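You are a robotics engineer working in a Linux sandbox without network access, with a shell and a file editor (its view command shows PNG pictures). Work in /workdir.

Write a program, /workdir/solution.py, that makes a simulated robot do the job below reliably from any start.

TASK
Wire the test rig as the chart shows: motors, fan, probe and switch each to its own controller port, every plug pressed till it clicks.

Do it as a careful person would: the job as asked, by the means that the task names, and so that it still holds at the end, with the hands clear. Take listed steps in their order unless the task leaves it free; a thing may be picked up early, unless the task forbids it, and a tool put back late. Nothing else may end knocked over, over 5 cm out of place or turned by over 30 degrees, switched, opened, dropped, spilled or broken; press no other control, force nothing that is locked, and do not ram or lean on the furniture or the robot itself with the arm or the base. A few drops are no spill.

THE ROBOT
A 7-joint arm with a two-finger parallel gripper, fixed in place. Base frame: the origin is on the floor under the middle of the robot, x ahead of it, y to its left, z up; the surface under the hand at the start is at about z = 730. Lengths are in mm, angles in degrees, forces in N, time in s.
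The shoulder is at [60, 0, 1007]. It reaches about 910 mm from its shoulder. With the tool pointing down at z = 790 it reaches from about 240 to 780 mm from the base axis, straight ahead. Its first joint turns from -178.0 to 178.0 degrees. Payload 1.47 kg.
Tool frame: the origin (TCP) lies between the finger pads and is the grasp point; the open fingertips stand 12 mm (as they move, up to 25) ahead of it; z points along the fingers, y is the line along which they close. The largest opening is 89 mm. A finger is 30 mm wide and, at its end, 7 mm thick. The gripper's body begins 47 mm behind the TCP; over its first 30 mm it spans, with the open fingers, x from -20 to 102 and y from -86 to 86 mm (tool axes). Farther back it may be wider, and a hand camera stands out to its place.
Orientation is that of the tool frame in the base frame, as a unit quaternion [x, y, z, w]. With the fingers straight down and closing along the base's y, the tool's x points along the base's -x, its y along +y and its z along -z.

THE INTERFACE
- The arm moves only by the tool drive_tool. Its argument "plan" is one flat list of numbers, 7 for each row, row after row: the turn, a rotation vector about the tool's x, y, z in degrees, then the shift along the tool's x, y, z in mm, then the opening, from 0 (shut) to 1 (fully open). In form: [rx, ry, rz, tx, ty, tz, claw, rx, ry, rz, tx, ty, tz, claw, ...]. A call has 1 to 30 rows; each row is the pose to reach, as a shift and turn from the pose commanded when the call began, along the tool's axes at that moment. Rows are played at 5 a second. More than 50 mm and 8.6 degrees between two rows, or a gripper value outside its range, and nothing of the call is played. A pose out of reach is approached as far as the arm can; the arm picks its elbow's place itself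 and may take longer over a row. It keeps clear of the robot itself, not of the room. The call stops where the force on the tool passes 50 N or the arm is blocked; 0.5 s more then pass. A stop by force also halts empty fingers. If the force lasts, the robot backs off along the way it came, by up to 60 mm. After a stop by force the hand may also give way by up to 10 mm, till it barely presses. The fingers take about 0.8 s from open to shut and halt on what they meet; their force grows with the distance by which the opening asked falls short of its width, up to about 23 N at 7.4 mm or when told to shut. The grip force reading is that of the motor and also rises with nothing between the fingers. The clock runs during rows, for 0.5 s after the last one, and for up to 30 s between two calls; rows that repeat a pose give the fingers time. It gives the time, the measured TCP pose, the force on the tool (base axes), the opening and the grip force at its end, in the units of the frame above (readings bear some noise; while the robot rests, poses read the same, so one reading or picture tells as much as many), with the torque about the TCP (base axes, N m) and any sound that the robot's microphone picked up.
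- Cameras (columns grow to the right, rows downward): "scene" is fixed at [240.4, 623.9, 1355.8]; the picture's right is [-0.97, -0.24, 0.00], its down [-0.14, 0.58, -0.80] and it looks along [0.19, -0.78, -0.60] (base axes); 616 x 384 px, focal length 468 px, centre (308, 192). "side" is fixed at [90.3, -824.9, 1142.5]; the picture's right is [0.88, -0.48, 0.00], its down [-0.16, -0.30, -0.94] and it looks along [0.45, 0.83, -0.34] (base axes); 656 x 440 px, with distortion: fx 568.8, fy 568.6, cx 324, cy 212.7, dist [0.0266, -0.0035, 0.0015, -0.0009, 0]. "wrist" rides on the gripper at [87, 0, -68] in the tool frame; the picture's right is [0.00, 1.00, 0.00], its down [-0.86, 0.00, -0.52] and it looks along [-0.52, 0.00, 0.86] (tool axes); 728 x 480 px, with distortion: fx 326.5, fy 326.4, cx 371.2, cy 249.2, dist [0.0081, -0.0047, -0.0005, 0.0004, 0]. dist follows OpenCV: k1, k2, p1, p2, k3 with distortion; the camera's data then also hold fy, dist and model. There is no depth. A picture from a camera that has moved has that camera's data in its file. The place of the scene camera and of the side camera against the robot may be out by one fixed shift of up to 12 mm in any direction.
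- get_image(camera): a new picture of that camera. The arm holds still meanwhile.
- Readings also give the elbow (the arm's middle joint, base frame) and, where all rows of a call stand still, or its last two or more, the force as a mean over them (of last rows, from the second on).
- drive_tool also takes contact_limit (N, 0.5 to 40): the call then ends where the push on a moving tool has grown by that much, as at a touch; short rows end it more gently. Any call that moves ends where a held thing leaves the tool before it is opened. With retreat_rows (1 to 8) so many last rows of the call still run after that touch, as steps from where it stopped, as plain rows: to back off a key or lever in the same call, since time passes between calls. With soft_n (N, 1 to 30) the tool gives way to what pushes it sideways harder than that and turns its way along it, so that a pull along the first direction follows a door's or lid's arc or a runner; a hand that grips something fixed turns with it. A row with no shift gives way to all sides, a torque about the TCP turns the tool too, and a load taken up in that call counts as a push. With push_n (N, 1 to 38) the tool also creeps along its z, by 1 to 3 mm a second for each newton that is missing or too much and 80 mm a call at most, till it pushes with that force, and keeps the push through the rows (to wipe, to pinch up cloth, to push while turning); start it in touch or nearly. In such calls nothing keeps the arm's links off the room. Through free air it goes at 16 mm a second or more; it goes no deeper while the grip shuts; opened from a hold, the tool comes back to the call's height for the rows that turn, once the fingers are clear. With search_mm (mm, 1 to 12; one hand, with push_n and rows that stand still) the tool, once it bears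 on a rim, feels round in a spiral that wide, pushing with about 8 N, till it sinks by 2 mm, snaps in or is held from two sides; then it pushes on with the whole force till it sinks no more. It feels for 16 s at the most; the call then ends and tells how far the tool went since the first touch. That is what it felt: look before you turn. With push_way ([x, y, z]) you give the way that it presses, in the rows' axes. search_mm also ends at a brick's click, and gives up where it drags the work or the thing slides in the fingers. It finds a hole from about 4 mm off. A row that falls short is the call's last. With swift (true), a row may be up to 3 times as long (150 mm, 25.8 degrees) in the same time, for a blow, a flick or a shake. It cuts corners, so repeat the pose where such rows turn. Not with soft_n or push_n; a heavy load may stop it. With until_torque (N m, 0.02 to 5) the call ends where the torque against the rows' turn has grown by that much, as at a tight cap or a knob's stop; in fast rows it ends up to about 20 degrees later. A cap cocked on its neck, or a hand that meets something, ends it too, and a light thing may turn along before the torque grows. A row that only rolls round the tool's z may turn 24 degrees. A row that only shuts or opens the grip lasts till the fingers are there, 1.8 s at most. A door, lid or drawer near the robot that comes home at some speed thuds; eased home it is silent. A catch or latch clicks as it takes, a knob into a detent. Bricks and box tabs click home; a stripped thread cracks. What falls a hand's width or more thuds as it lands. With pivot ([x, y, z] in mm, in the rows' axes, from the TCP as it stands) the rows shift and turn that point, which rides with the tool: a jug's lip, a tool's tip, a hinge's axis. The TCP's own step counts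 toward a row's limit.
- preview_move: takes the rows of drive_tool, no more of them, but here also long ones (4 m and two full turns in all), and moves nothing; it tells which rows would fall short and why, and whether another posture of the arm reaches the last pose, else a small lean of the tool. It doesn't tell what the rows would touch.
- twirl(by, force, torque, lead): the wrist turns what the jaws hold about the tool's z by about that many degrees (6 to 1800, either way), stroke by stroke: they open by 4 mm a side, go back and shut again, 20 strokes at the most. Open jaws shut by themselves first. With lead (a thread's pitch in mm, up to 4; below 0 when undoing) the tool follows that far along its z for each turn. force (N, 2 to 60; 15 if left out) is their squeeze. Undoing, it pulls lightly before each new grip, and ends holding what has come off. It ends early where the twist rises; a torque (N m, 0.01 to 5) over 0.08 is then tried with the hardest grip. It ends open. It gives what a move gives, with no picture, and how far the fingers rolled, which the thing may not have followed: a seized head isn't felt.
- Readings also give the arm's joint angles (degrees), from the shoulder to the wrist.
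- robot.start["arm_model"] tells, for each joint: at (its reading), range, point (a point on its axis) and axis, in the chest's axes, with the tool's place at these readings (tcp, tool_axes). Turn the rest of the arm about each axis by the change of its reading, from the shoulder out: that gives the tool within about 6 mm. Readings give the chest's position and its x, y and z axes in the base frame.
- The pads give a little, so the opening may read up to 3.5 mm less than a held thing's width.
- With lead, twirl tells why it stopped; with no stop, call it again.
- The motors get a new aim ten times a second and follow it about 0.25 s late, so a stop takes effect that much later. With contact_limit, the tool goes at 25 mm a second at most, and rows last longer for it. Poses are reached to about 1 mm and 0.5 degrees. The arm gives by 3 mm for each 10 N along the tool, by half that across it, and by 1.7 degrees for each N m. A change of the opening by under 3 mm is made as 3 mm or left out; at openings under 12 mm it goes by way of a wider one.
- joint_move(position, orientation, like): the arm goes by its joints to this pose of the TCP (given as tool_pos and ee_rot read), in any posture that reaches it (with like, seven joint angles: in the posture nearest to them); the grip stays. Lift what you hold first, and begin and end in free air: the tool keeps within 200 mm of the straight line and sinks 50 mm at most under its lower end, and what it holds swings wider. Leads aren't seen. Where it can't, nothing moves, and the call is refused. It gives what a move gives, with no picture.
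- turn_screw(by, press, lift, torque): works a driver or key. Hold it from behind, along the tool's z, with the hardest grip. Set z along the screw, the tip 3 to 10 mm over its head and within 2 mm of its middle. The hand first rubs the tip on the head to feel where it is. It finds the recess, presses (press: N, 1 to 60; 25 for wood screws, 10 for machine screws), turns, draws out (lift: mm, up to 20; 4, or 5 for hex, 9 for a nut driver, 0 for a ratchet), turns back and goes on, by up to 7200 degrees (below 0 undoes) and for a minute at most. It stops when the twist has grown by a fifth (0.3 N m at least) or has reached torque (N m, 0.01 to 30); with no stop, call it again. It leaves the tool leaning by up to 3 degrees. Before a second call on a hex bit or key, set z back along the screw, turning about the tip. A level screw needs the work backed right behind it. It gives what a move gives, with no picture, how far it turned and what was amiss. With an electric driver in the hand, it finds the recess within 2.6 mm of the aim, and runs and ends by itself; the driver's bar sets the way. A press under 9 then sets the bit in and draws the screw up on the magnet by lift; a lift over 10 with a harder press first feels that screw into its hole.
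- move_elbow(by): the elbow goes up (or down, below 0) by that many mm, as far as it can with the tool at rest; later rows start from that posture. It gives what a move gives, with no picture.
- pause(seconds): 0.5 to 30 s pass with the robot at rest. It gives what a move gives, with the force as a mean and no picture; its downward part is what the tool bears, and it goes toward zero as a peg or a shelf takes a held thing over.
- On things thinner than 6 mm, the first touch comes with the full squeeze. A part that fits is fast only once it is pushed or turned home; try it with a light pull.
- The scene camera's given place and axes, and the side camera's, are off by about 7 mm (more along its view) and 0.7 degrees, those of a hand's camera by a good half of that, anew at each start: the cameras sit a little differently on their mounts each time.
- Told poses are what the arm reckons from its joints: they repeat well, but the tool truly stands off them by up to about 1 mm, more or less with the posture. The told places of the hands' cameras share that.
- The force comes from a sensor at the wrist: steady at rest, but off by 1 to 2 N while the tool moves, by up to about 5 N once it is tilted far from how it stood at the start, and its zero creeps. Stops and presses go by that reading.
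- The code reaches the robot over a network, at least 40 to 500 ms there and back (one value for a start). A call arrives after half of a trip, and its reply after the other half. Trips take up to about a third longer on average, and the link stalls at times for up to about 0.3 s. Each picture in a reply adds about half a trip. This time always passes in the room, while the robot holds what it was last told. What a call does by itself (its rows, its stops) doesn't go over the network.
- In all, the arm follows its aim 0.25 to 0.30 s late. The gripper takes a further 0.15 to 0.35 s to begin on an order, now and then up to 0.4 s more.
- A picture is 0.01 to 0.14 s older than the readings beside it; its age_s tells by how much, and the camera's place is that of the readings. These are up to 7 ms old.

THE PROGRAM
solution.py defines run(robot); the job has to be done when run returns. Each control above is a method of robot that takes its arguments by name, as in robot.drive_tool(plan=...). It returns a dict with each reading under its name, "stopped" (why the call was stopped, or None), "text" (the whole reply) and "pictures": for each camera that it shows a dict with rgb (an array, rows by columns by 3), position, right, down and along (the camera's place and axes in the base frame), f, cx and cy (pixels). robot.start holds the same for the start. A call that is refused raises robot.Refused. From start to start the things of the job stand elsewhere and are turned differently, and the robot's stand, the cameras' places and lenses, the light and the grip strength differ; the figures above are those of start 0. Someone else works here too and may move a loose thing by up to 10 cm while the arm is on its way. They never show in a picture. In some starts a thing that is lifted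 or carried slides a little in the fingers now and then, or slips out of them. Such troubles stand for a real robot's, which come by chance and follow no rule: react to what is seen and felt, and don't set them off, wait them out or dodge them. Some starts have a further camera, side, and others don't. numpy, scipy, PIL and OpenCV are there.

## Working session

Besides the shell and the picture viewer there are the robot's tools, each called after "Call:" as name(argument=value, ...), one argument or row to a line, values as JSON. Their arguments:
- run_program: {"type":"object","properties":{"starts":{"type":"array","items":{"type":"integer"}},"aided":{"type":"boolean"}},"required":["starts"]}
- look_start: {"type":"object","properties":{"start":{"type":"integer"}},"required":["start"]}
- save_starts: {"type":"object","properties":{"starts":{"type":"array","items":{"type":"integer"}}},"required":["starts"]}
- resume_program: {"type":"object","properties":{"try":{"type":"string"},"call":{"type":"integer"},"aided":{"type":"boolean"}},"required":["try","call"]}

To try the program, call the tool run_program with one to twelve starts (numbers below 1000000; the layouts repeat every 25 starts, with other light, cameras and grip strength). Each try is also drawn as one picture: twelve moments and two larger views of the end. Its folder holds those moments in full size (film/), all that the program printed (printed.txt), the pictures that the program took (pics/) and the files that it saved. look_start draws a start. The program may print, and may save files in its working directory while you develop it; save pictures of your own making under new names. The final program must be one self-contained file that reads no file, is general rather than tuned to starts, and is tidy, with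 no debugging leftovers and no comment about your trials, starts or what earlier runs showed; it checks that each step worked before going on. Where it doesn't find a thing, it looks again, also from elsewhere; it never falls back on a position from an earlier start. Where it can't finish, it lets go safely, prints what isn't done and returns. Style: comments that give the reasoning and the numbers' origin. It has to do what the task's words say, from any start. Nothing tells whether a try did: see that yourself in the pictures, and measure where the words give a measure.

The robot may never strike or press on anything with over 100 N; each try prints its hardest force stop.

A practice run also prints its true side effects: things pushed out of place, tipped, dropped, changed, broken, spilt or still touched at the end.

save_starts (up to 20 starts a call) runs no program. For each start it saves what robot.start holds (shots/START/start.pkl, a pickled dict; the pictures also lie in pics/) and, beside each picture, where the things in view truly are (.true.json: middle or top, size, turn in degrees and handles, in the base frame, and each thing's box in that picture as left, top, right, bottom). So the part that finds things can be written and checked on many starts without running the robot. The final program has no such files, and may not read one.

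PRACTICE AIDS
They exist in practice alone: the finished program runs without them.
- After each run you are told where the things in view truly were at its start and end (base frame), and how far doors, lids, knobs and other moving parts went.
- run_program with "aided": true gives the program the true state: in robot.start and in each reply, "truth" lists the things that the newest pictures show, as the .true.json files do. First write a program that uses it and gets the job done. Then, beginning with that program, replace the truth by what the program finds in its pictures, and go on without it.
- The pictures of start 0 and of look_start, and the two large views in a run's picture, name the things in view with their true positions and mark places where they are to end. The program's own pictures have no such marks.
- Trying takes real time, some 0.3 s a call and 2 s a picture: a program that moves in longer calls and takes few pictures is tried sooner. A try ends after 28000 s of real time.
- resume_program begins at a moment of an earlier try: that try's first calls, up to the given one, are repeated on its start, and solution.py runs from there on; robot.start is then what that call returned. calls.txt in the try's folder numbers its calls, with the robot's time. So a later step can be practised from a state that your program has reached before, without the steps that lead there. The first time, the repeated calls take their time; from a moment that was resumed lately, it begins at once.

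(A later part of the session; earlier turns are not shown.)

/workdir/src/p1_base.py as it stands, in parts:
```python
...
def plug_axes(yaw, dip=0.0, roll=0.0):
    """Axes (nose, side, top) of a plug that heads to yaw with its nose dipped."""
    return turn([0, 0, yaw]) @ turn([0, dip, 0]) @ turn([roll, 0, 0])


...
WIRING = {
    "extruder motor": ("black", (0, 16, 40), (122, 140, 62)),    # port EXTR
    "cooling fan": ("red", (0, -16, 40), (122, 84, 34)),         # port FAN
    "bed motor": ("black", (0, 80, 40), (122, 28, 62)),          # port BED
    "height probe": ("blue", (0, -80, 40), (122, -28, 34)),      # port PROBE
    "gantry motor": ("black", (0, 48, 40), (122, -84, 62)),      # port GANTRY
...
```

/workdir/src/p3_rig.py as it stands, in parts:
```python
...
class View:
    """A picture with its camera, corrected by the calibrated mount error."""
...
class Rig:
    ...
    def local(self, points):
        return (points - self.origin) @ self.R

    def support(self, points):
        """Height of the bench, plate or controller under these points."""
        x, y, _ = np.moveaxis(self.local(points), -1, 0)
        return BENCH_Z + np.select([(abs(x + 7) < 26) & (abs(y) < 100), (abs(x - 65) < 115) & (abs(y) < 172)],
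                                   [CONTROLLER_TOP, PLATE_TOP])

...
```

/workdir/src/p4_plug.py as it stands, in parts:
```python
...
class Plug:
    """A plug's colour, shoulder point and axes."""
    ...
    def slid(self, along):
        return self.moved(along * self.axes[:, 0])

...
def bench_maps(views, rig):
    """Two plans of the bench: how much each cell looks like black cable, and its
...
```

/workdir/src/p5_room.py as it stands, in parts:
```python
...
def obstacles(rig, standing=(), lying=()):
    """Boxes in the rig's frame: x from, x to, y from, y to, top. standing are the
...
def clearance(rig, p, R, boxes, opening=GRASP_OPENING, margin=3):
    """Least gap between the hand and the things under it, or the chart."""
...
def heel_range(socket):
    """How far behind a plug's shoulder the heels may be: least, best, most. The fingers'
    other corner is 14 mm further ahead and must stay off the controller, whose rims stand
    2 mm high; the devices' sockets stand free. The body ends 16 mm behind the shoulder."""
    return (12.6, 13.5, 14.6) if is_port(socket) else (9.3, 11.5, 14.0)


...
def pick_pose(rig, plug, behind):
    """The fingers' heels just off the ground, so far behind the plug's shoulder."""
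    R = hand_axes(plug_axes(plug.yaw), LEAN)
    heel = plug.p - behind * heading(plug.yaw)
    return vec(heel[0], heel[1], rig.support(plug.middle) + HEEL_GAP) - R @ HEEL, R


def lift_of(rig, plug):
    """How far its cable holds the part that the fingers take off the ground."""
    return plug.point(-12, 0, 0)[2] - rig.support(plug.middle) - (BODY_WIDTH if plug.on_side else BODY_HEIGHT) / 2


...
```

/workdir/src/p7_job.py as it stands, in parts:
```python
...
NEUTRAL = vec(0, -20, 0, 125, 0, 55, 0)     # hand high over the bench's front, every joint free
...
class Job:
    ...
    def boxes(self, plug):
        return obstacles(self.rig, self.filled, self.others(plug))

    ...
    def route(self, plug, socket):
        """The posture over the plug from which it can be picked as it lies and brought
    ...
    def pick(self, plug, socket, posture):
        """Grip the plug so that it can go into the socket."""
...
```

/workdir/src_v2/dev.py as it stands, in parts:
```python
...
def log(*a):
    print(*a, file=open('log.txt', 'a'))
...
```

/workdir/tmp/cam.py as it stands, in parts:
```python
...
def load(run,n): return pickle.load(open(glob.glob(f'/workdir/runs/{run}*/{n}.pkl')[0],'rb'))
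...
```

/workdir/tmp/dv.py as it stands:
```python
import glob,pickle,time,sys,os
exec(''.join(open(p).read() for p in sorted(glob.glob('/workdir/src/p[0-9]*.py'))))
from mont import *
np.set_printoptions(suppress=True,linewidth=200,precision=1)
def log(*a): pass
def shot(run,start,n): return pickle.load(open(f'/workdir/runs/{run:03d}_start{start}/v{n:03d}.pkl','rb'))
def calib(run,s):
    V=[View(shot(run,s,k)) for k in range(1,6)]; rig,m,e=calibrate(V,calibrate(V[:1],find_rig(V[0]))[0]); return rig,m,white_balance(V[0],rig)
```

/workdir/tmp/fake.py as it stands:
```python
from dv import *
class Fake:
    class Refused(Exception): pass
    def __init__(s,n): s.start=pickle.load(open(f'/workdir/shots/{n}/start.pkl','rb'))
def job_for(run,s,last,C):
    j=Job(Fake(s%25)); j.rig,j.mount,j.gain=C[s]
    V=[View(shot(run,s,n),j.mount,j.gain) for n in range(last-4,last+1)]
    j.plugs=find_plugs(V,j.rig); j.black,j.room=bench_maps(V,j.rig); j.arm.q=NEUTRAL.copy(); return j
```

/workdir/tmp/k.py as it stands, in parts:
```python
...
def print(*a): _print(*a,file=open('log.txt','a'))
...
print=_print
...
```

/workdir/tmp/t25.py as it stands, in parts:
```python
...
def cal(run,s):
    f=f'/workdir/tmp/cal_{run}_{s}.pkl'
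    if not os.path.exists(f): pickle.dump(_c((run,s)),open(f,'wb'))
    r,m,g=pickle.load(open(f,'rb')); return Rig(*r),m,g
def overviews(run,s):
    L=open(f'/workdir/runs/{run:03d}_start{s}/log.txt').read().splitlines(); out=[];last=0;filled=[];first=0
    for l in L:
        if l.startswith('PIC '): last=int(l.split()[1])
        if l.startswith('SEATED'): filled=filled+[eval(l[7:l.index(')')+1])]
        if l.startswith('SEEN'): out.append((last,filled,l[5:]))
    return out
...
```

View /workdir/tmp/a.png

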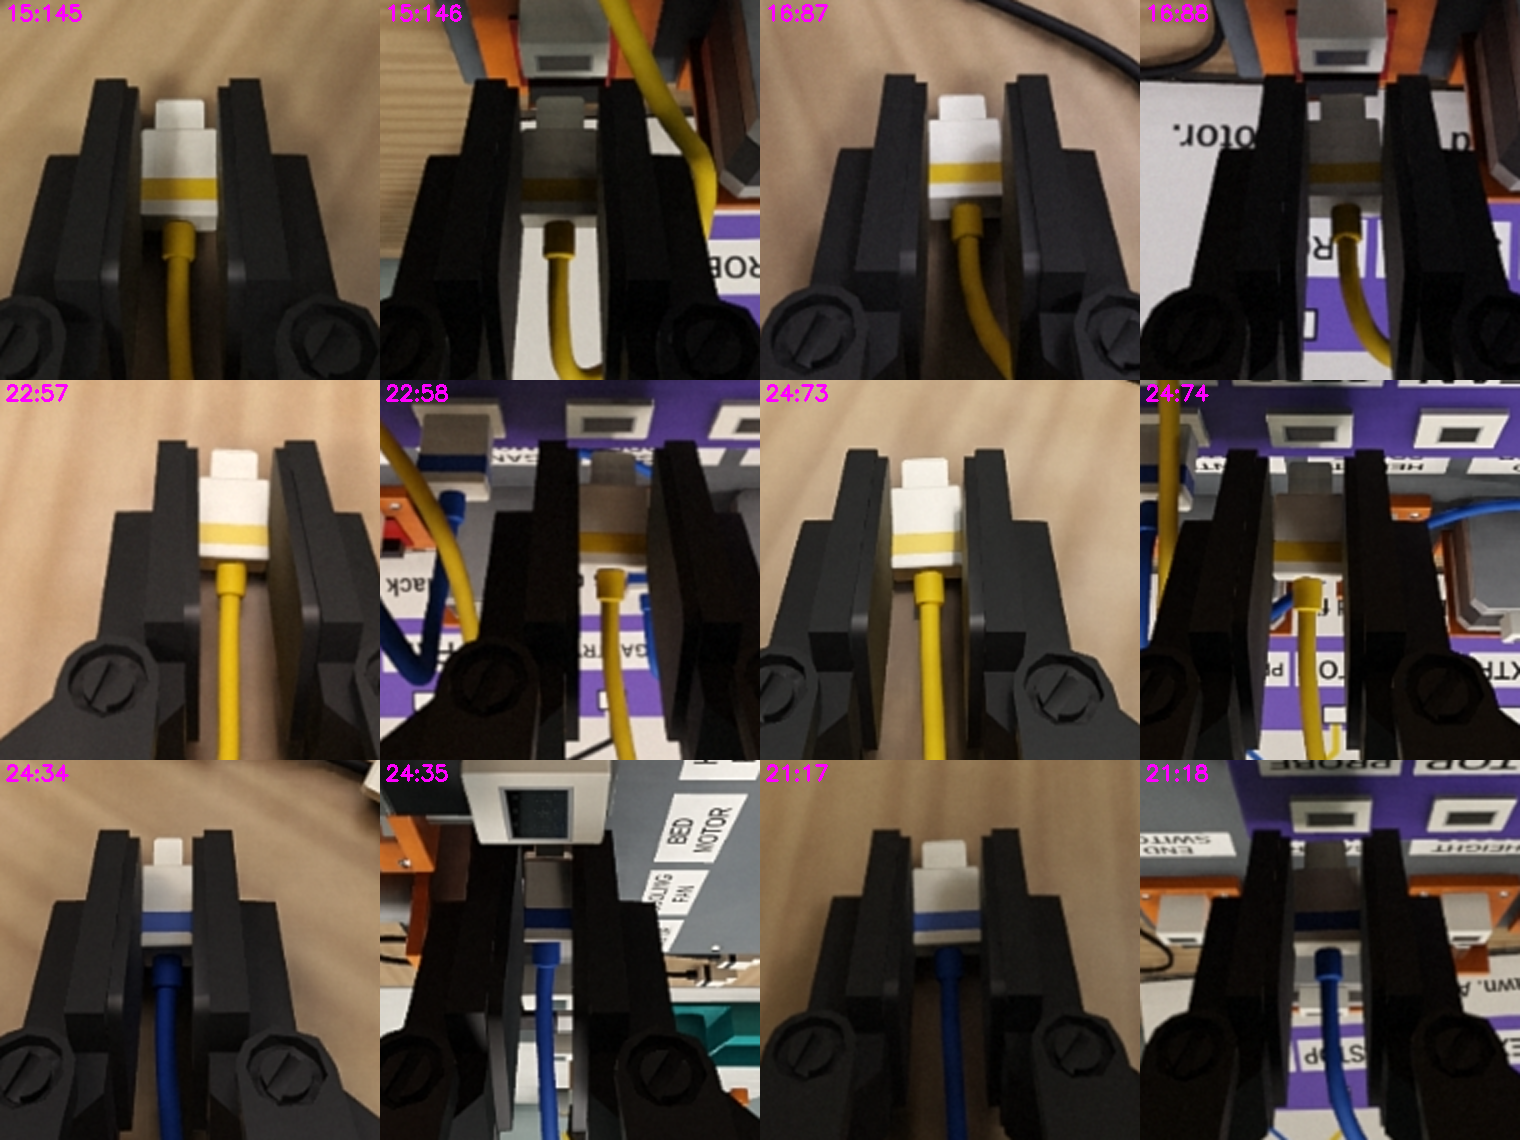

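View /workdir/tmp/b.png

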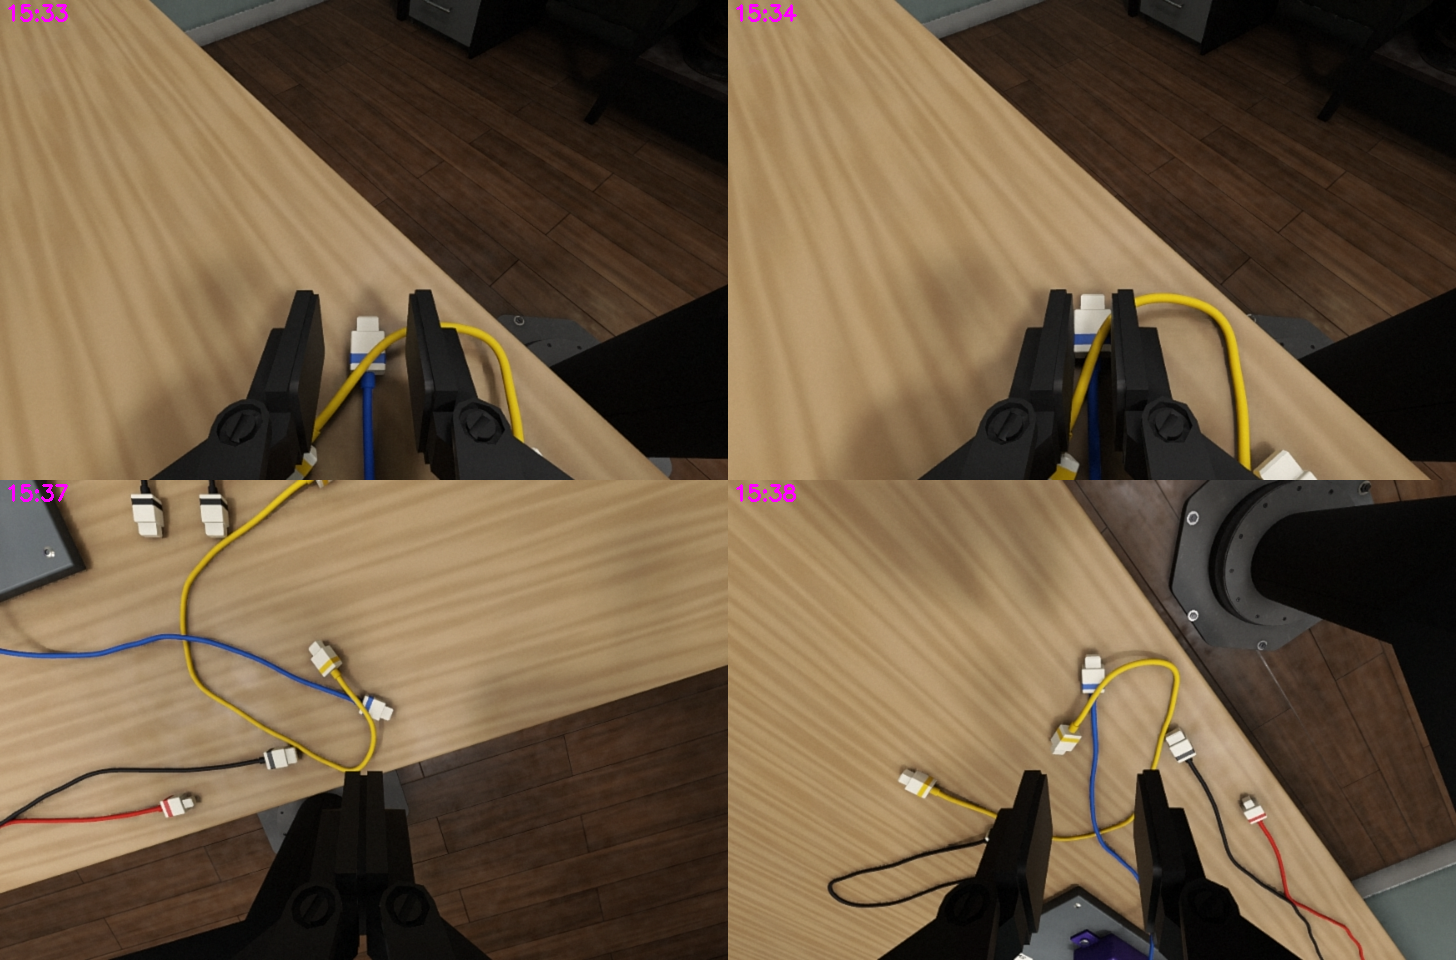

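```bash
cd /workdir && cat src/p4_plug.py
```

```text
# ---------------------------------------------------------------- the plugs

# The leads' red, green and blue as shares of their plugs' white.
COLOURS = {"black": (0.13, 0.12, 0.11), "red": (0.72, 0.17, 0.14), "blue": (0.2, 0.36, 0.7), "yellow": (0.94, 0.81, 0.18)}
BAND_EDGES = ((-9.5, 1), (-13.5, -1))       # along the plug frame's x, and the way to the white

# Spots on and around a plug's upper face: x and y in the plug frame. They keep
# near the middle line, since the band of a rolled plug looks slanted.
SPOTS = {
    "front": [(-6, -2), (-6, 2), (-3, -2.5), (-3, 2.5), (0, 0), (3, 0)],
    "band": [(-11.5, -1.5), (-11.5, 1.5)],
    "back": [(-15, -2), (-15, 2)],
    "left": [(-6, 12), (-2, 12), (4, 11)],
    "right": [(-6, -12), (-2, -12), (4, -11)],
    "ahead": [(12, -2), (12, 2)],
    "cable": [(x, y) for x in (-21, -25, -29) for y in (-2, 0, 2)],
    "flanks": [(x, y) for y in (-7, 7) for x in (-25, -29)],
}
SPOT_POINTS = np.array([(x, y, -5.0 * (part in ("cable", "flanks"))) for part in SPOTS for x, y in SPOTS[part]])
PARTS = dict(zip(SPOTS, np.split(np.arange(len(SPOT_POINTS)), np.cumsum([len(spots) for spots in SPOTS.values()]))))


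def likeness(samples):
    """How much the lightness at the SPOT_POINTS (first index) looks like a plug, 0 to 1:
    an even white head that stands out all round, a dark band, white, a cable."""
    light = {part: samples[index] for part, index in PARTS.items()}
    front, band = light["front"].min(0), light["band"].max(0)
    cable = light["cable"].reshape(3, 3, -1).min(1).max(0)
    terms = [(front - band) / 0.35,
             (light["back"].mean(0) - band + 0.08) / 0.22,
             (light["flanks"].reshape(2, 2, -1).mean(1).max(0) - cable) / 0.3,
             (front - light["front"].max(0) + 0.5) / 0.25]
    terms += [(front - light[side].mean(0) + 0.08) / 0.28 for side in ("left", "right", "ahead")]
    terms = np.clip(terms, 0.02, 1)
    return np.sqrt(terms[:4].prod(0) * terms[4:].mean(0) * np.sqrt(terms[4:].min(0)))


class Plug:
    """A plug's colour, shoulder point and axes."""

    def __init__(self, colour, p, axes):
        self.colour, self.p, self.axes, self.score = colour, p, axes, 0.0
        self.yaw = bearing(axes[:, 0])
        self.dip = -np.degrees(np.arcsin(axes[2, 0]))
        self.middle = self.point(-BODY_LENGTH / 2, 0, 0)
        # Past the diagonal of its section, shutting fingers roll it onto its narrow side.
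        self.on_side = abs(axes[2, 1]) * BODY_WIDTH > abs(axes[2, 2]) * BODY_HEIGHT

    def point(self, *local):
        return self.p + self.axes @ vec(*local)

    def moved(self, shift, turned=(0, 0, 0)):
        """Shifted and turned in the base frame."""
        return Plug(self.colour, self.p + shift, turn(turned) @ self.axes)

    def slid(self, along):
        return self.moved(along * self.axes[:, 0])

    def __repr__(self):  #dev
        roll = (np.degrees(np.arctan2(self.axes[2, 1], self.axes[2, 2])) + 90) % 180 - 90  #dev
        return f"<{self.colour} {self.middle} y{self.yaw:.0f} d{self.dip:.0f} r{roll:.0f} s{self.score:.2f}>"  #dev


def is_among(plug, others):
    return any(np.linalg.norm(plug.middle - other.middle) < 10 for other in others)


def likeness_at(view, tops, axes):
    """Likeness of plugs whose upper faces end at tops, and whether the view shows them."""
    pixels = view.project((SPOT_POINTS @ axes.T)[:, None] + tops)
    seen = view.clear(pixels[np.r_[PARTS["front"], PARTS["band"], PARTS["cable"]]], 1).all(0)
    return likeness(sample(view.light, pixels)), seen


def colour_of(views, plug):
    """Blur mixes the band with the white head and the cable with the ground, so what
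    counts is the way in which each of them differs from its surroundings."""
    fits = np.zeros(len(COLOURS))
    for view in views:
        toward = unit((view.position - plug.p) @ plug.axes * vec(0, 1, 1))
        near = toward / max(abs(toward[1:]) / vec(BODY_WIDTH, BODY_HEIGHT) * 2)
        points = [near + (x, 0, 0) for x in (-6, -4, -12, -11)]
        points += [np.cross((aside, 0, 0), toward) + (x, 0, 0) for aside in (0, -8, 8) for x in (-20, -22, -24)]
        rgb = sample(view.rgb, view.project(plug.p + np.array(points) @ plug.axes.T))
        rgb = rgb / (rgb[:2].mean(0) + 1)
        for seen, around in ((rgb[2:4].mean(0), np.ones(3)), (rgb[4:7].mean(0), np.median(rgb[7:], 0))):
            fits += [unit(colour - around) @ (seen - around) for colour in COLOURS.values()]
    return list(COLOURS)[fits.argmax()]


def spot_plugs(view, xs, ys, z):
    """Likely plugs on a plan of the level z with 1 mm cells: likeness, top, yaw.
    One that tilts away from the camera looks shorter."""
    (top, seen), (low, _) = (view.plan(view.light, xs, ys, level) for level in (z, z - BODY_HEIGHT / 2))
    top, low = (cv2.GaussianBlur(plan, (0, 0), 0.5) for plan in (top, low))
    both = np.r_[top.ravel(), low.ravel()]
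    seen[:32] = seen[-32:] = seen[:, :32] = seen[:, -32:] = False
    # Only white cells, lighter than the bench and with no colour, are worth the test.
    brightest = view.plan(view.rgb, xs, ys, z)[0].max(2)
    light = cv2.erode(top, np.ones((3, 3))) > np.minimum(cv2.blur(top, (61, 61)), np.median(top[seen]) + 0.3) + 0.08
    cells = np.flatnonzero(seen & light & (top > np.median(top[seen])) & (top > np.log(brightest + 20) - 0.3))
    best, best_yaw = np.zeros(top.size, np.float32), np.zeros(top.size)
    for length, yaw in product((1, 0.75), range(0, 360, 10)):
        x, y, below = np.round(SPOT_POINTS * (length, 1, 1) @ plug_axes(yaw).T).astype(int).T
        steps = x * len(ys) + y + top.size * (below < 0)
        score = likeness(both[steps[:, None] + cells]) * (0.6 + 0.4 * length)
        better = score > best[cells]
        best[cells[better]], best_yaw[cells[better]] = score[better], yaw
    best = cv2.GaussianBlur(best.reshape(top.shape), (0, 0), 0.7)
    peaks = np.argwhere((best > 0.3) & (best == cv2.dilate(best, np.ones((11, 11)))))
    return [(best[i, j], vec(xs[i], ys[j], z), best_yaw[i * len(ys) + j]) for i, j in peaks]


def plug_edges(plug):
    """Points on the edges of the one or two faces that are turned up, the ways to their
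    lighter sides, and their faces' normals. Other faces, in shade, match the wood."""
    body, nose = vec(0, BODY_WIDTH, BODY_HEIGHT) / 2, vec(0, NOSE_WIDTH[plug.colour], 6) / 2
    ahead, up, rows = vec(1, 0, 0), unit(plug.axes[2] * (0, 1, 1) + 1e-6), []
    for face in (vec(0, 0, 1), vec(0, 1, 0), vec(0, 0, -1), vec(0, -1, 0)):
        if up @ face < 0.3:
            continue
        across = np.cross(face, ahead)
        marks = [(x, t, body, way * ahead) for x, way in BAND_EDGES for t in np.linspace(-0.7, 0.7, 6)]
        marks += [(-BODY_LENGTH, t, body, ahead) for t in (-0.7, -0.5, 0.5, 0.7)]
        marks += [(NOSE_LENGTH, t, nose, -ahead) for t in np.linspace(-0.6, 0.6, 4)]
        for side in (-1, 1):
            if side * up @ across < 0.3:
                marks += [(x, side, body, -side * across) for x in np.linspace(-8, -1.5, 6)]
                marks += [(x, side, nose, -side * across) for x in np.linspace(2.5, 5.5, 3)]
        rows += [(x * ahead + (face + t * across) * size, lighter, face) for x, t, size, lighter in marks]
    return np.array(rows).swapaxes(0, 1)


def fit_plug(views, plug, spread):
    """Fit the plug's edges to the views. spread: how far it may be off ahead, aside and up,
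    and in roll, dip and yaw. Its score becomes the share of edge points that are met."""
    level, x = plug_axes(plug.yaw), np.zeros(6)

    def posed(x):
        return plug.moved(level @ x[:3], level @ x[3:])

    for reach, slide in ((2, 2.5), (1.5, 0), (1.2, 0)):
        now = posed(x)
        points, lighter, faces = plug_edges(now)
        found, visible = [], 0
        for view in views:
            toward = view.position - now.p
            facing = faces @ now.axes.T @ unit(toward) > 0.25
            P, across, normals = now.p + points[facing] @ now.axes.T, lighter[facing] @ now.axes.T, faces[facing] @ now.axes.T
            index, uv, normal = view.edges(P, across, normals, reach, int(slide * view.f[0] / np.linalg.norm(toward)))
            found.append((view, points[facing][index], uv, normal))
            visible += view.clear(view.project(P), 4).sum()

        def errors(x):
            at = posed(x)
            return np.concatenate([((view.project(at.p + local @ at.axes.T) - uv) * normal).sum(1)
                                   for view, local, uv, normal in found] + [x / spread])

        x = robust_fit(errors, x, 0.5, 3)
    fitted = posed(x)
    fitted.score = (abs(errors(x)[:-6]) < 0.7).sum() / max(visible, 20)
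    return fitted


def fit_rolled(views, middle, yaw, dip, spread):
    """The best fit over all rolls: a twisted cable leaves a plug lying on any edge."""
    best, colour = None, colour_of(views, Plug(None, middle, plug_axes(yaw, dip)).slid(BODY_LENGTH / 2))
    for roll in (0, 90, 30, -30, 60, -60):
        plug = fit_plug(views, Plug(colour, middle, plug_axes(yaw, dip, roll)).slid(BODY_LENGTH / 2), spread)
        if best is None or plug.score > best.score + 0.03:
            best = plug
        if best.score > 0.9 or (roll == 90 and best.score < 0.45):
            break
    best.colour = colour_of(views, best)
    return best


def place_plug(views, view, top, yaw, rig):
    """The plug that one view shows at top, with its height and dip from the other views;
    None if they do not bear it out. If no other shows it, it lies on what is under it."""
    ray = unit(top - view.position)
    tops = top + np.outer(BENCH_Z + np.arange(8.5, 110, 1.5) - top[2], ray / ray[2])
    afloat = np.minimum(0.03 * abs(tops[:, 2] - BODY_HEIGHT - rig.support(tops)), 0.3)
    options = []
    for slope in (0, 0.4, -0.4, 0.9, 1.8):
        # All these directions look the same in the first view.
        nose = unit(heading(yaw) + slope * ray)
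        axes = plug_axes(bearing(nose), -np.degrees(np.arcsin(nose[2])))
        scores, seen = np.array([likeness_at(other, tops, axes) for other in views]).swapaxes(0, 1)
        merit = gaussian_filter((np.maximum(scores - 0.3, -0.15) * seen).sum(0), 1) - afloat - 0.15 * (slope != 0)
        k = merit.argmax()
        showing = [other for other, ok in zip(views, seen[:, k] * (scores[:, k] > 0.15)) if ok]
        if merit[k] > 0.2 and len(showing) > (slope != 0):
            options.append((merit[k], Plug(None, tops[k] - axes[:, 2] * BODY_HEIGHT / 2, axes), showing))
    if not options:
        return None
    _, guess, showing = max(options, key=lambda option: option[0])
    spread = vec(6, 6, 6, 40, 40, 40) if len(showing) > 1 else vec(6, 6, 1, 30, 4, 40)
    plug = fit_rolled(showing, guess.middle, guess.yaw, guess.dip, spread)
    plug.views = len(showing)  #dev
    # On the controller and among the devices, much looks like a plug from one side.
    sure = len(showing) > 1 or not (among_devices(rig, plug.middle) or rig.support(plug.middle) > BENCH_Z + PLATE_TOP)
    return plug if sure and plug.score > 0.7 + 0.1 * among_devices(rig, plug.middle) else None


def among_devices(rig, p):
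    x, y, _ = rig.local(p)
    return x > 66 and abs(y) < 175


def find_plugs(views, rig, filled, xs, ys, z, everywhere=True):
    """The loose plugs that show on this part of the plan of the level z."""
    spots = [(*spot, view) for view in views for spot in spot_plugs(view, xs, ys, z)
             if everywhere or not among_devices(rig, spot[1])]
    standing = [Plug(None, rig.world(socket), plug_axes(0, 90)) for socket in filled]
    plugs = []
    for _, top, yaw, view in sorted(spots, key=lambda spot: among_devices(rig, spot[1]) - spot[0])[:12 * len(views) + 30]:
        ray = unit(top - view.position)
        if all(np.linalg.norm(np.cross(ray, plug.p + 5 * UP - top)) > 9 for plug in plugs):
            plug = place_plug(views, view, top, yaw, rig)
            if plug and not is_among(plug, plugs + standing):
                plugs.append(plug)
    return plugs


def refind_plug(view, plug):
    """The plug in one close view, at the height it is known to have; None if it is gone."""
    xs, ys = (c + np.arange(-65, 65.0) for c in plug.p[:2])
    spots = [spot for spot in spot_plugs(view, xs, ys, plug.p[2] + BODY_HEIGHT / 2)
             if abs(wrap(spot[2] - plug.yaw)) < 45 and np.linalg.norm(spot[1] - plug.p) < 30]
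    spots.sort(key=lambda spot: np.linalg.norm(spot[1] - plug.p) / spot[0])
    guesses = [Plug(None, top - BODY_HEIGHT / 2 * UP, plug_axes(yaw, plug.dip)) for _, top, yaw in spots[:3]]
    for guess in guesses + [plug]:
        found = fit_rolled([view], guess.middle, guess.yaw, plug.dip, vec(6, 6, 0.3, 30, 3, 40))
        log("  refind", found, (found.middle - plug.middle) @ plug_axes(plug.yaw))  #dev
        if found.colour == plug.colour and found.score > 0.55:
            return found
    return None


def band_place(view, face, nose, side, reach):
    """How far along the nose from face, a point on a held plug's near face, its shoulder
    is; None if no plug shows. In the hand's shade only the band stays distinct."""
    step = 0.1
    along = np.arange(-BODY_LENGTH - reach, reach, step) + 0.5
    points = face + along[:, None, None] * nose + np.linspace(-3.5, 3.5, 8)[:, None] * side
    profile = np.median(sample(view.light, view.project(points)), 1)
    body = along[:int((BODY_LENGTH - 2) / step)] + reach
    pattern = gaussian_filter(1.0 - ((body > BAND_EDGES[1][0]) & (body < BAND_EDGES[0][0])), 0.5 / step)
    windows = np.lib.stride_tricks.sliding_window_view(profile, len(body))
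    windows = windows - windows.mean(1, keepdims=True)
    # Correlation; the added grain keeps a blank stretch from matching.
    match = windows @ unit(pattern - pattern.mean()) / np.sqrt((windows ** 2 + 0.03 ** 2).sum(1))
    log("   band", round(match.argmax() * step - reach, 1), round(match.max(), 2))  #dev
    return match.argmax() * step - reach if match.max() > 0.7 else None


# ---------------------------------------------------------------- the cables

def bench_maps(views, rig):
    """Two plans of the bench: how much each cell looks like black cable, and its
    distance from anything that is not bare, seen wood."""
    black, odd, count = 0, 0, 0
    for view in views:
        plan, seen = view.plan(view.rgb, *rig.plan_axes(), BENCH_Z + 2)
        # Coloured cables are bright in one channel at least; black ones in none.
        ridge = cv2.morphologyEx(np.log(plan.max(2) + 20), cv2.MORPH_BLACKHAT, np.ones((9, 9)))
        light = cv2.GaussianBlur(np.log(plan.min(2) + 20), (0, 0), 1)
        marked = abs(light - cv2.blur(light, (21, 21))) > 0.2
        wood = cv2.blur(plan[..., 0] - 1.15 * plan[..., 2], (5, 5)) > 0
        black, odd, count = black + seen * np.minimum(ridge / 0.5, 1), odd + seen * (marked | ~wood), count + seen
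    bare = (count > 0) & (odd < 0.5 * count)
    return (np.where(count > 0, black / np.maximum(count, 1), 0.6),
            cv2.distanceTransform(bare.astype(np.uint8), cv2.DIST_L2, 3))


def on_plan(plan, rig, points):
    xs, ys = rig.plan_axes()
    return map_coordinates(plan, [points[..., 0] - xs[0], points[..., 1] - ys[0]], order=1)


def other_end(plug, others, black, rig):
    """The plug at the other end of a black lead that lies flat, or None. A beam of
    gently bending tracks follows the cable for the lead's length."""
    step, bends = 4.0, vec(-18, -9, -3, 0, 3, 9, 18)
    at, way, score = plug.point(-22, 0, 0)[None, :2], vec(plug.yaw + 180), vec(0)
    best = (0.62, None)     # least mean blackness along a true track
    for k in range(1, int((LEAD_LENGTH + 15) / step)):
        way = (way[:, None] + bends).ravel()
        at = np.repeat(at, len(bends), 0) + step * np.c_[np.cos(np.radians(way)), np.sin(np.radians(way))]
        score = (score[:, None] - (bends / 35) ** 2).ravel() + on_plan(black, rig, at)
        order = np.argsort(-score)
        cells = np.round(at[order] / 2) @ (1e6, 1e3) + np.round(way[order] % 360 / 12)
        kept = order[np.sort(np.unique(cells, return_index=True)[1])[:500]]
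        at, way, score = at[kept], way[kept], score[kept]
        for other in others if k * step > LEAD_LENGTH - 50 else []:
            arrived = (np.linalg.norm(at - other.point(-24, 0, 0)[:2], axis=1) < 5) & (abs(wrap(way - other.yaw)) < 45)
            if other is not plug and arrived.any() and score[arrived].max() / k > best[0]:
                best = (score[arrived].max() / k, other)
    log("   trace", plug, best)  #dev
    return best[1]


def twin_of(plug, others):
    """A lead that is folded in two has its plugs side by side, about 45 mm apart."""
    return next((other for other in others if other is not plug and np.linalg.norm(other.p - plug.p) < 65
                 and abs(wrap(other.yaw - plug.yaw)) < 20), None)
```

```bash
cd /workdir && cat > tmp/t29.py <<'EOF'
import re,glob,numpy as np
rows=[]
for d in sorted(glob.glob('/workdir/runs/021_start*')):
    L=open(d+'/log.txt').read().splitlines(); seen=[]; pend=None; state=0
    P=re.compile(r'<(\w+) \[(.*?)\] y(\S+) d(\S+) r(\S+) s\S+> \[(.*?)\]')
    def parse(l):
        m=P.search(l); return m[1],np.array(m[6].split(),float),int(m[3]),int(m[4]),int(m[5])
    for i,l in enumerate(L):
        if l.startswith('SEEN'):
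            seen=[]; k=i+1
            while k<len(L) and L[k].startswith('  plug'): seen.append(parse(L[k])); k+=1
            if state==1:
                c,p,y,port,other=pend
                o=[s for s in seen if s[0]==c and not any(np.linalg.norm(s[1]-b[1])<12 for b in before if b is not other)]
                if other is not None:
                    f=lambda s:'(%4d %4d %2d) y%4d d%3d r%3d dist %3d'%(*s[1],*s[2:],np.hypot(*(s[1]-port)[:2]))
                    rows.append((np.hypot(*(other[1]-port)[:2]),'%s %s pick(%4d %4d) | %s -> %s'%(d[-2:],c[:3],p[0],p[1],f(other),f(o[0]) if o else None)))
                state=0
        if l.startswith('PICK') and '(0,' in l:
            c,p,y,_,_=parse(l); port=np.array(eval(l[l.rindex('('):]))
            o=[s for s in seen if s[0]==c and abs(s[1][1]-p[1])>250 and s[1][0]<-60 and (c!='black' or abs(abs(s[2])-90)<50)]
            pend=(c,p,y,port,o[0] if o else None); before=seen
        if l.startswith('SEATED (0'): state=1
for _,r in sorted(rows): print(r)
EOF
python tmp/t29.py
```

```text
16 bla pick( -62 -346) | ( -71   -1  7) y 115 d -3 r-55 dist  73 -> ( -71    0  7) y 115 d -3 r-53 dist  73
21 yel pick(-161  266) | ( -95 -150  4) y -86 d  1 r -4 dist 139 -> ( -85 -208  5) y-105 d  8 r -8 dist 181
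20 blu pick( -91  182) | ( -60 -239  3) y -85 d  1 r  0 dist 170 -> ( -64 -283  7) y-144 d  0 r-71 dist 213
17 blu pick( -98  186) | ( -90 -235  4) y -89 d  1 r  0 dist 179 -> ( -92 -277  6) y-151 d  1 r-88 dist 218
18 yel pick(-170  240) | (-126 -178  5) y -87 d  2 r -3 dist 181 -> (-127 -223  7) y-112 d  5 r 89 dist 217
23 bla pick(-207 -318) | (-167  102  4) y  89 d  1 r  1 dist 188 -> (-159  135  6) y 115 d  1 r 90 dist 198
16 yel pick(-148 -293) | ( -91  126  4) y  65 d  2 r -1 dist 196 -> (-150  166  5) y 142 d  4 r  1 dist 261
19 blu pick(-130  193) | (-109 -251  5) y -84 d  1 r -1 dist 202 -> (-104 -226  8) y -82 d  2 r-66 dist 179
18 bla pick(-135 -284) | (-169  136  4) y  91 d  1 r  1 dist 207 -> (-185  169  3) y 169 d  0 r  1 dist 240
20 yel pick(-184  243) | (-148 -193  3) y -98 d  0 r-13 dist 207 -> (-146 -189  4) y-110 d  0 r-12 dist 203
17 yel pick( -87  190) | (-119 -229  4) y-104 d  2 r-10 dist 217 -> (-129 -259  4) y-163 d  1 r  1 dist 248
24 blu pick( -89  191) | ( -60 -292  6) y -81 d  1 r  8 dist 221 -> ( -69 -283  7) y-146 d  3 r-86 dist 215
13 yel pick( -63 -290) | (-154  119  3) y  95 d  1 r  2 dist 227 -> (-155  129  3) y  88 d  1 r -4 dist 235
15 blu pick(-124 -283) | ( -77  135  4) y  87 d  1 r  0 dist 229 -> ( -79  139  4) y  95 d  1 r  0 dist 233
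18 blu pick( -88 -289) | ( -93  133  4) y  91 d  1 r -1 dist 232 -> (-124  173  3) y 120 d  3 r -4 dist 281
22 blu pick(-110 -277) | ( -82  139  4) y  94 d  1 r  0 dist 234 -> (-113  182  5) y 117 d  1 r -1 dist 285
13 blu pick(-131 -281) | ( -84  138  4) y  84 d  1 r  0 dist 234 -> (-104  186  5) y 112 d  3 r  0 dist 285
21 bla pick(-158 -252) | (-177  168  6) y  96 d  0 r  0 dist 234 -> (-177  204 10) y 158 d  2 r 31 dist 259
15 bla pick(-218 -248) | (-176  170  5) y  87 d  1 r -1 dist 235 -> (-181  202  6) y 158 d  1 r  0 dist 260
14 blu pick(-110 -278) | ( -82  141  4) y  86 d  1 r  1 dist 236 -> (-111  184  5) y 116 d  4 r -1 dist 287
19 bla pick(-204 -269) | (-198  153  4) y  91 d  1 r  2 dist 241 -> (-208  167  4) y 150 d  1 r -1 dist 257
16 blu pick(-167 -342) | ( -85  152  3) y  82 d  2 r  1 dist 247 -> ( -97   72  4) y  81 d  4 r  0 dist 180
17 bla pick( -69  246) | (-154 -182  4) y -80 d  1 r -1 dist 251 -> (-265 -187  4) y-149 d  3 r  4 dist 334
23 blu pick( -87 -260) | ( -79  161  4) y  89 d  2 r  2 dist 254 -> (-106  194  5) y 114 d  4 r -1 dist 293
23 red pick( -69  244) | (-208 -170  5) y-100 d  1 r -5 dist 260 -> (-233 -175  7) y-162 d  2 r  0 dist 283
21 blu pick( -61 -255) | ( -99  164  7) y  95 d  2 r -1 dist 263 -> (-106  177  7) y 118 d 11 r -1 dist 278
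13 bla pick(-109  243) | (-170 -187  5) y -92 d  1 r -2 dist 265 -> (-180 -193  5) y-101 d  1 r -1 dist 276
16 red pick(-150 -344) | (-227  136  4) y  96 d  1 r  0 dist 273 -> (-239  110  4) y 177 d  0 r  0 dist 270
20 red pick(-181  244) | (-200 -202  3) y -87 d  0 r -1 dist 273 -> (-212 -179  5) y-173 d  3 r  2 dist 268
14 red pick(-190 -318) | (-226  147  5) y  94 d 11 r  3 dist 279 -> (-239  133  4) y 156 d -1 r -4 dist 282
23 yel pick(-128 -241) | (-144  191  5) y  86 d  2 r -1 dist 279 -> (-157  191  5) y 137 d  2 r  0 dist 286
17 red pick(-207 -343) | (-258  109  4) y 104 d  0 r -4 dist 287 -> (-249   86  4) y 172 d  1 r -3 dist 270
18 red pick(-199 -239) | (-209  182  4) y  92 d  2 r  0 dist 288 -> (-210  182  5) y 110 d  6 r -7 dist 289
13 red pick(-185 -270) | (-214  201  4) y  91 d  1 r  1 dist 304 -> (-222  153  4) y 159 d  3 r  0 dist 279
21 red pick(-191  242) | (-227 -228  2) y -97 d  4 r 75 dist 311 -> (-227 -204  6) y-156 d  4 r  0 dist 295
24 red pick(-185  220) | (-188 -271  5) y -85 d  1 r  0 dist 317 -> None
19 red pick(-153 -267) | (-231  210  4) y  92 d  0 r  0 dist 324 -> None
14 yel pick(-138 -207) | (-225  197  7) y  98 d 13 r  2 dist 333 -> (-236  169  9) y 141 d  3 r-13 dist 321
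22 red pick(-206 -170) | (-203  250  5) y  90 d  1 r  1 dist 335 -> (-151  213  3) y 143 d  3 r 78 dist 275
```

```bash
cd /workdir && cat > tmp/cases.py <<'EOF'
from t25 import *
P=re.compile(r'<(\w+) \[(.*?)\] y(\S+) d(\S+) r(\S+) s\S+>')
def parse(l):
    m=P.search(l); return Plug(m[1],np.array(m[2].split(),float),plug_axes(int(m[3]),int(m[4]),int(m[5]))).slid(8)
def cases(run,starts):
    """every inspected plug with the state at the time"""
    out=[]
    for s in starts:
        L=open(f'/workdir/runs/{run:03d}_start{s}/log.txt').read().splitlines(); seen=[]; filled=[]; name=None; last=0; t=0
        for i,l in enumerate(L):
            if l.startswith('   t'): t=int(l.split()[0][1:]) if l[4].isdigit() else t
            if l.startswith('PIC '): pic=int(l[4:])
            if l.startswith('WIRE'): name=' '.join(l.split()[1:3])
            if l.startswith('SEATED'): filled=filled+[eval(l[7:l.index(')')+1])]
            if l.startswith('SEEN'):
                seen=[]; k=i+1; last=pic; n=12 if l.split()[1]!='0' else 5
                while k<len(L) and L[k].startswith('  plug'): seen.append(parse(L[k])); k+=1
            if l.startswith('  INSPECT'):
                plug=parse(l); _,port,dev=WIRING[name]
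                socket,anchor=(dev,port) if port in filled else (port,dev if dev in filled else None)
                if not any(c['s']==s and c['socket']==socket and np.linalg.norm(c['plug'].p-plug.p)<8 for c in out):
                    out.append(dict(s=s,t=t,plug=plug,seen=[o for o in seen if np.linalg.norm(o.p-plug.p)>15],filled=filled,socket=socket,anchor=anchor,next=L[i+1].split()[0],last=last,n=n,run=run))
    return out
def job_of(c,maps=False):
    j=Job(Fake(c['s']%25)); j.rig,j.mount,j.gain=cal(c['run'],c['s']); j.filled=list(c['filled']); j.plugs=c['seen']; j.arm.q=NEUTRAL.copy()
    if maps:
        f=f"/workdir/tmp/maps_{c['run']}_{c['s']}_{c['last']}.pkl"
        if not os.path.exists(f):
            V=[View(shot(c['run'],c['s'],k),j.mount,j.gain) for k in range(c['last']-c['n']+1,c['last']+1)]; pickle.dump([m.astype(np.float16) for m in bench_maps(V,j.rig)],open(f,'wb'))
        j.black,j.room=(m.astype(np.float32) for m in pickle.load(open(f,'rb')))
    return j
EOF
cat > tmp/t30.py <<'EOF'
from cases import *
def one(c):
    j=job_of(c); plug,socket=c['plug'],c['socket']; res=[]
    pick=pick_pose(j.rig,plug,heel_range(socket)[1])
    flat=-9<plug.dip<20 and lift_of(j.rig,plug)<5.5 and j.rig.support(plug.middle)<=742
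    cl=clearance(j.rig,*pick,j.boxes(plug)); cl0=clearance(j.rig,*pick,obstacles(j.rig,j.filled))
    if not flat: return 'tilt',res
    if cl<0: return ('rig' if cl0<0 else 'plugs'),res
    for h4,h6 in ((163,140),(176,140),(176,155),(176,168)):
        j.kinematics.high[[3,5]]=h4,h6; j.kinematics.high[1]=90
        res.append(int(j.route(plug,socket) is not None))
    return 'kin',res
if __name__=='__main__':
    for s in range(13,25): cal(21,s)
    C=[c for c in cases(21,range(13,25)) if c['next']!='PICK']
    R=Pool(2).map(one,C)
    import collections
    print(collections.Counter((r[0],tuple(r[1])) for r in R))
    for c,r in zip(C,R):
        if r[0]=='kin' and not r[1][1] or r[0]=='rig': print(c['s'],c['plug'].colour[:3],c['plug'].middle[:2].round(),cal(21,c['s'])[0].local(c['plug'].middle)[:2].round(),round(c['plug'].yaw),c['socket'][:2],r)
EOF
cd tmp && time python t30.py
```

```text
Counter({('kin', (0, 0, 0, 0)): 34, ('rig', ()): 32, ('kin', (0, 1, 1, 1)): 23, ('tilt', ()): 10, ('plugs', ()): 2, ('kin', (1, 1, 1, 1)): 2})
13 blu [345. 171.] [-104.  186.] 111 (122, -28) ('rig', [])
13 red [235. 186.] [-214.  201.] 90 (0, -16) ('kin', [0, 0, 0, 0])
13 red [ 237. -236.] [-212. -221.] -89 (0, -16) ('kin', [0, 0, 0, 0])
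13 bla [292. 219.] [-157.  234.] 89 (0, 16) ('kin', [0, 0, 0, 0])
14 blu [387. 120.] [-112.  185.] 116 (122, -28) ('rig', [])
14 red [ 264. -337.] [-233. -273.] -91 (0, -16) ('kin', [0, 0, 0, 0])
14 bla [ 313. -314.] [-184. -249.] -75 (0, 16) ('kin', [0, 0, 0, 0])
15 blu [469. 225.] [-80. 140.] 95 (122, -28) ('rig', [])
15 red [339. 345.] [-210.  260.] 89 (0, -16) ('kin', [0, 0, 0, 0])
15 bla [ 500. -199.] [ -50. -284.] 169 (0, 48) ('rig', [])
15 bla [498. -98.] [ -51. -183.] -153 (122, -84) ('rig', [])
15 bla [591. 344.] [ 42. 259.] 148 (0, 80) ('rig', [])
16 yel [ 341. -247.] [-108. -282.] -85 (0, -48) ('kin', [0, 0, 0, 0])
16 yel [298. 201.] [-150.  166.] 143 (122, -140) ('rig', [])
16 red [ 261. -251.] [-188. -285.] -85 (0, -16) ('kin', [0, 0, 0, 0])
16 bla [ 521. -215.] [  72. -250.] -148 (0, 16) ('rig', [])
16 bla [ 389. -242.] [ -60. -277.] -47 (122, 140) ('kin', [0, 0, 0, 0])
16 bla [249. 267.] [-199.  232.] 78 (122, 140) ('kin', [0, 0, 0, 0])
16 bla [391. 246.] [-57. 211.] 25 (122, 140) ('kin', [0, 0, 0, 0])
16 bla [278. 236.] [-170.  201.] 68 (122, 140) ('kin', [0, 0, 0, 0])
17 red [ 288. -265.] [-161. -301.] -80 (0, -16) ('kin', [0, 0, 0, 0])
17 bla [228. 270.] [-220.  235.] 99 (0, 16) ('kin', [0, 0, 0, 0])
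17 bla [282. 286.] [-166.  251.] 96 (0, 16) ('kin', [0, 0, 0, 0])
18 blu [473. 208.] [-125.  173.] 125 (122, -28) ('rig', [])
18 yel [ 469. -188.] [-128. -224.] -111 (122, -140) ('kin', [0, 0, 0, 0])
18 yel [ 405. -259.] [-192. -295.] -107 (122, -140) ('kin', [0, 0, 0, 0])
18 yel [ 504. -311.] [ -93. -346.] -85 (122, -140) ('kin', [0, 0, 0, 0])
18 bla [ 647. -263.] [  49. -299.] 170 (0, 48) ('rig', [])
18 bla [ 529. -307.] [ -68. -343.] -168 (0, 48) ('rig', [])
18 bla [627. 296.] [ 29. 260.] 176 (0, 80) ('rig', [])
18 bla [434. 286.] [-164.  250.] -154 (0, 80) ('rig', [])
19 blu [474.  83.] [-23. 147.] 58 (0, -80) ('rig', [])
19 red [ 281. -275.] [-217. -211.] -88 (0, -16) ('kin', [0, 0, 0, 0])
20 yel [322. 264.] [-127.  229.] 87 (0, -48) ('kin', [0, 0, 0, 0])
20 red [227. 254.] [-222.  219.] 93 (0, -16) ('kin', [0, 0, 0, 0])
20 bla [ 291. -214.] [-158. -249.] -84 (0, 16) ('kin', [0, 0, 0, 0])
20 bla [318.  44.] [-131.    9.] 123 (0, 16) ('rig', [])
20 bla [260. 122.] [-189.   87.] 76 (0, 16) ('kin', [0, 0, 0, 0])
20 bla [260. 122.] [-189.   87.] 76 (0, 48) ('kin', [0, 0, 0, 0])
20 bla [318.  44.] [-130.    9.] 123 (0, 48) ('rig', [])
21 blu [390. 262.] [-107.  177.] 118 (122, -28) ('rig', [])
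21 yel [ 412. -123.] [ -85. -208.] -101 (122, -140) ('rig', [])
21 red [281. 278.] [-215.  193.] 88 (0, -16) ('kin', [0, 0, 0, 0])
21 bla [ 613. -155.] [ 117. -240.] -176 (0, 48) ('rig', [])
21 bla [430. -74.] [ -66. -159.] -148 (122, -84) ('rig', [])
21 bla [614. 348.] [117. 262.] -180 (0, 80) ('rig', [])
21 bla [396. 332.] [-100.  247.] -155 (0, 80) ('rig', [])
22 blu [484. 219.] [-113.  183.] 117 (122, -28) ('rig', [])
22 bla [ 704. -216.] [ 107. -252.] -176 (0, 48) ('rig', [])
22 bla [ 476. -312.] [-121. -347.] -166 (0, 48) ('kin', [0, 0, 0, 0])
22 bla [ 656. -147.] [  58. -183.] -20 (122, -84) ('rig', [])
23 blu [341. 180.] [-106.  194.] 115 (122, -28) ('rig', [])
23 yel [290. 178.] [-157.  192.] 137 (122, -140) ('rig', [])
23 red [269. 236.] [-178.  250.] 86 (0, -16) ('kin', [0, 0, 0, 0])
23 red [320. 232.] [-127.  247.] 88 (0, -16) ('kin', [0, 0, 0, 0])
23 bla [ 279. -334.] [-169. -320.] -86 (0, 16) ('kin', [0, 0, 0, 0])
23 bla [ 321. -337.] [-127. -322.] -88 (0, 16) ('kin', [0, 0, 0, 0])
23 bla [ 467. -310.] [  19. -296.] -163 (0, 48) ('rig', [])
23 bla [335.  66.] [-112.   80.] 116 (0, 48) ('rig', [])
24 blu [360. 164.] [-88. 129.] 94 (0, -80) ('rig', [])
24 yel [338. 278.] [-110.  242.] 81 (0, -48) ('kin', [0, 0, 0, 0])
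24 red [ 260. -235.] [-189. -271.] -84 (0, -16) ('kin', [0, 0, 0, 0])
24 red [ 383. -318.] [ -65. -354.] -84 (0, -16) ('kin', [0, 0, 0, 0])
24 red [339.  72.] [-109.   37.] 119 (0, -16) ('rig', [])
24 red [322. 178.] [-126.  142.] 120 (0, -16) ('rig', [])
24 bla [ 333. -271.] [-115. -307.] -80 (0, 16) ('kin', [0, 0, 0, 0])
real	0m50.836s
user	1m22.521s
sys	0m0.988s
```

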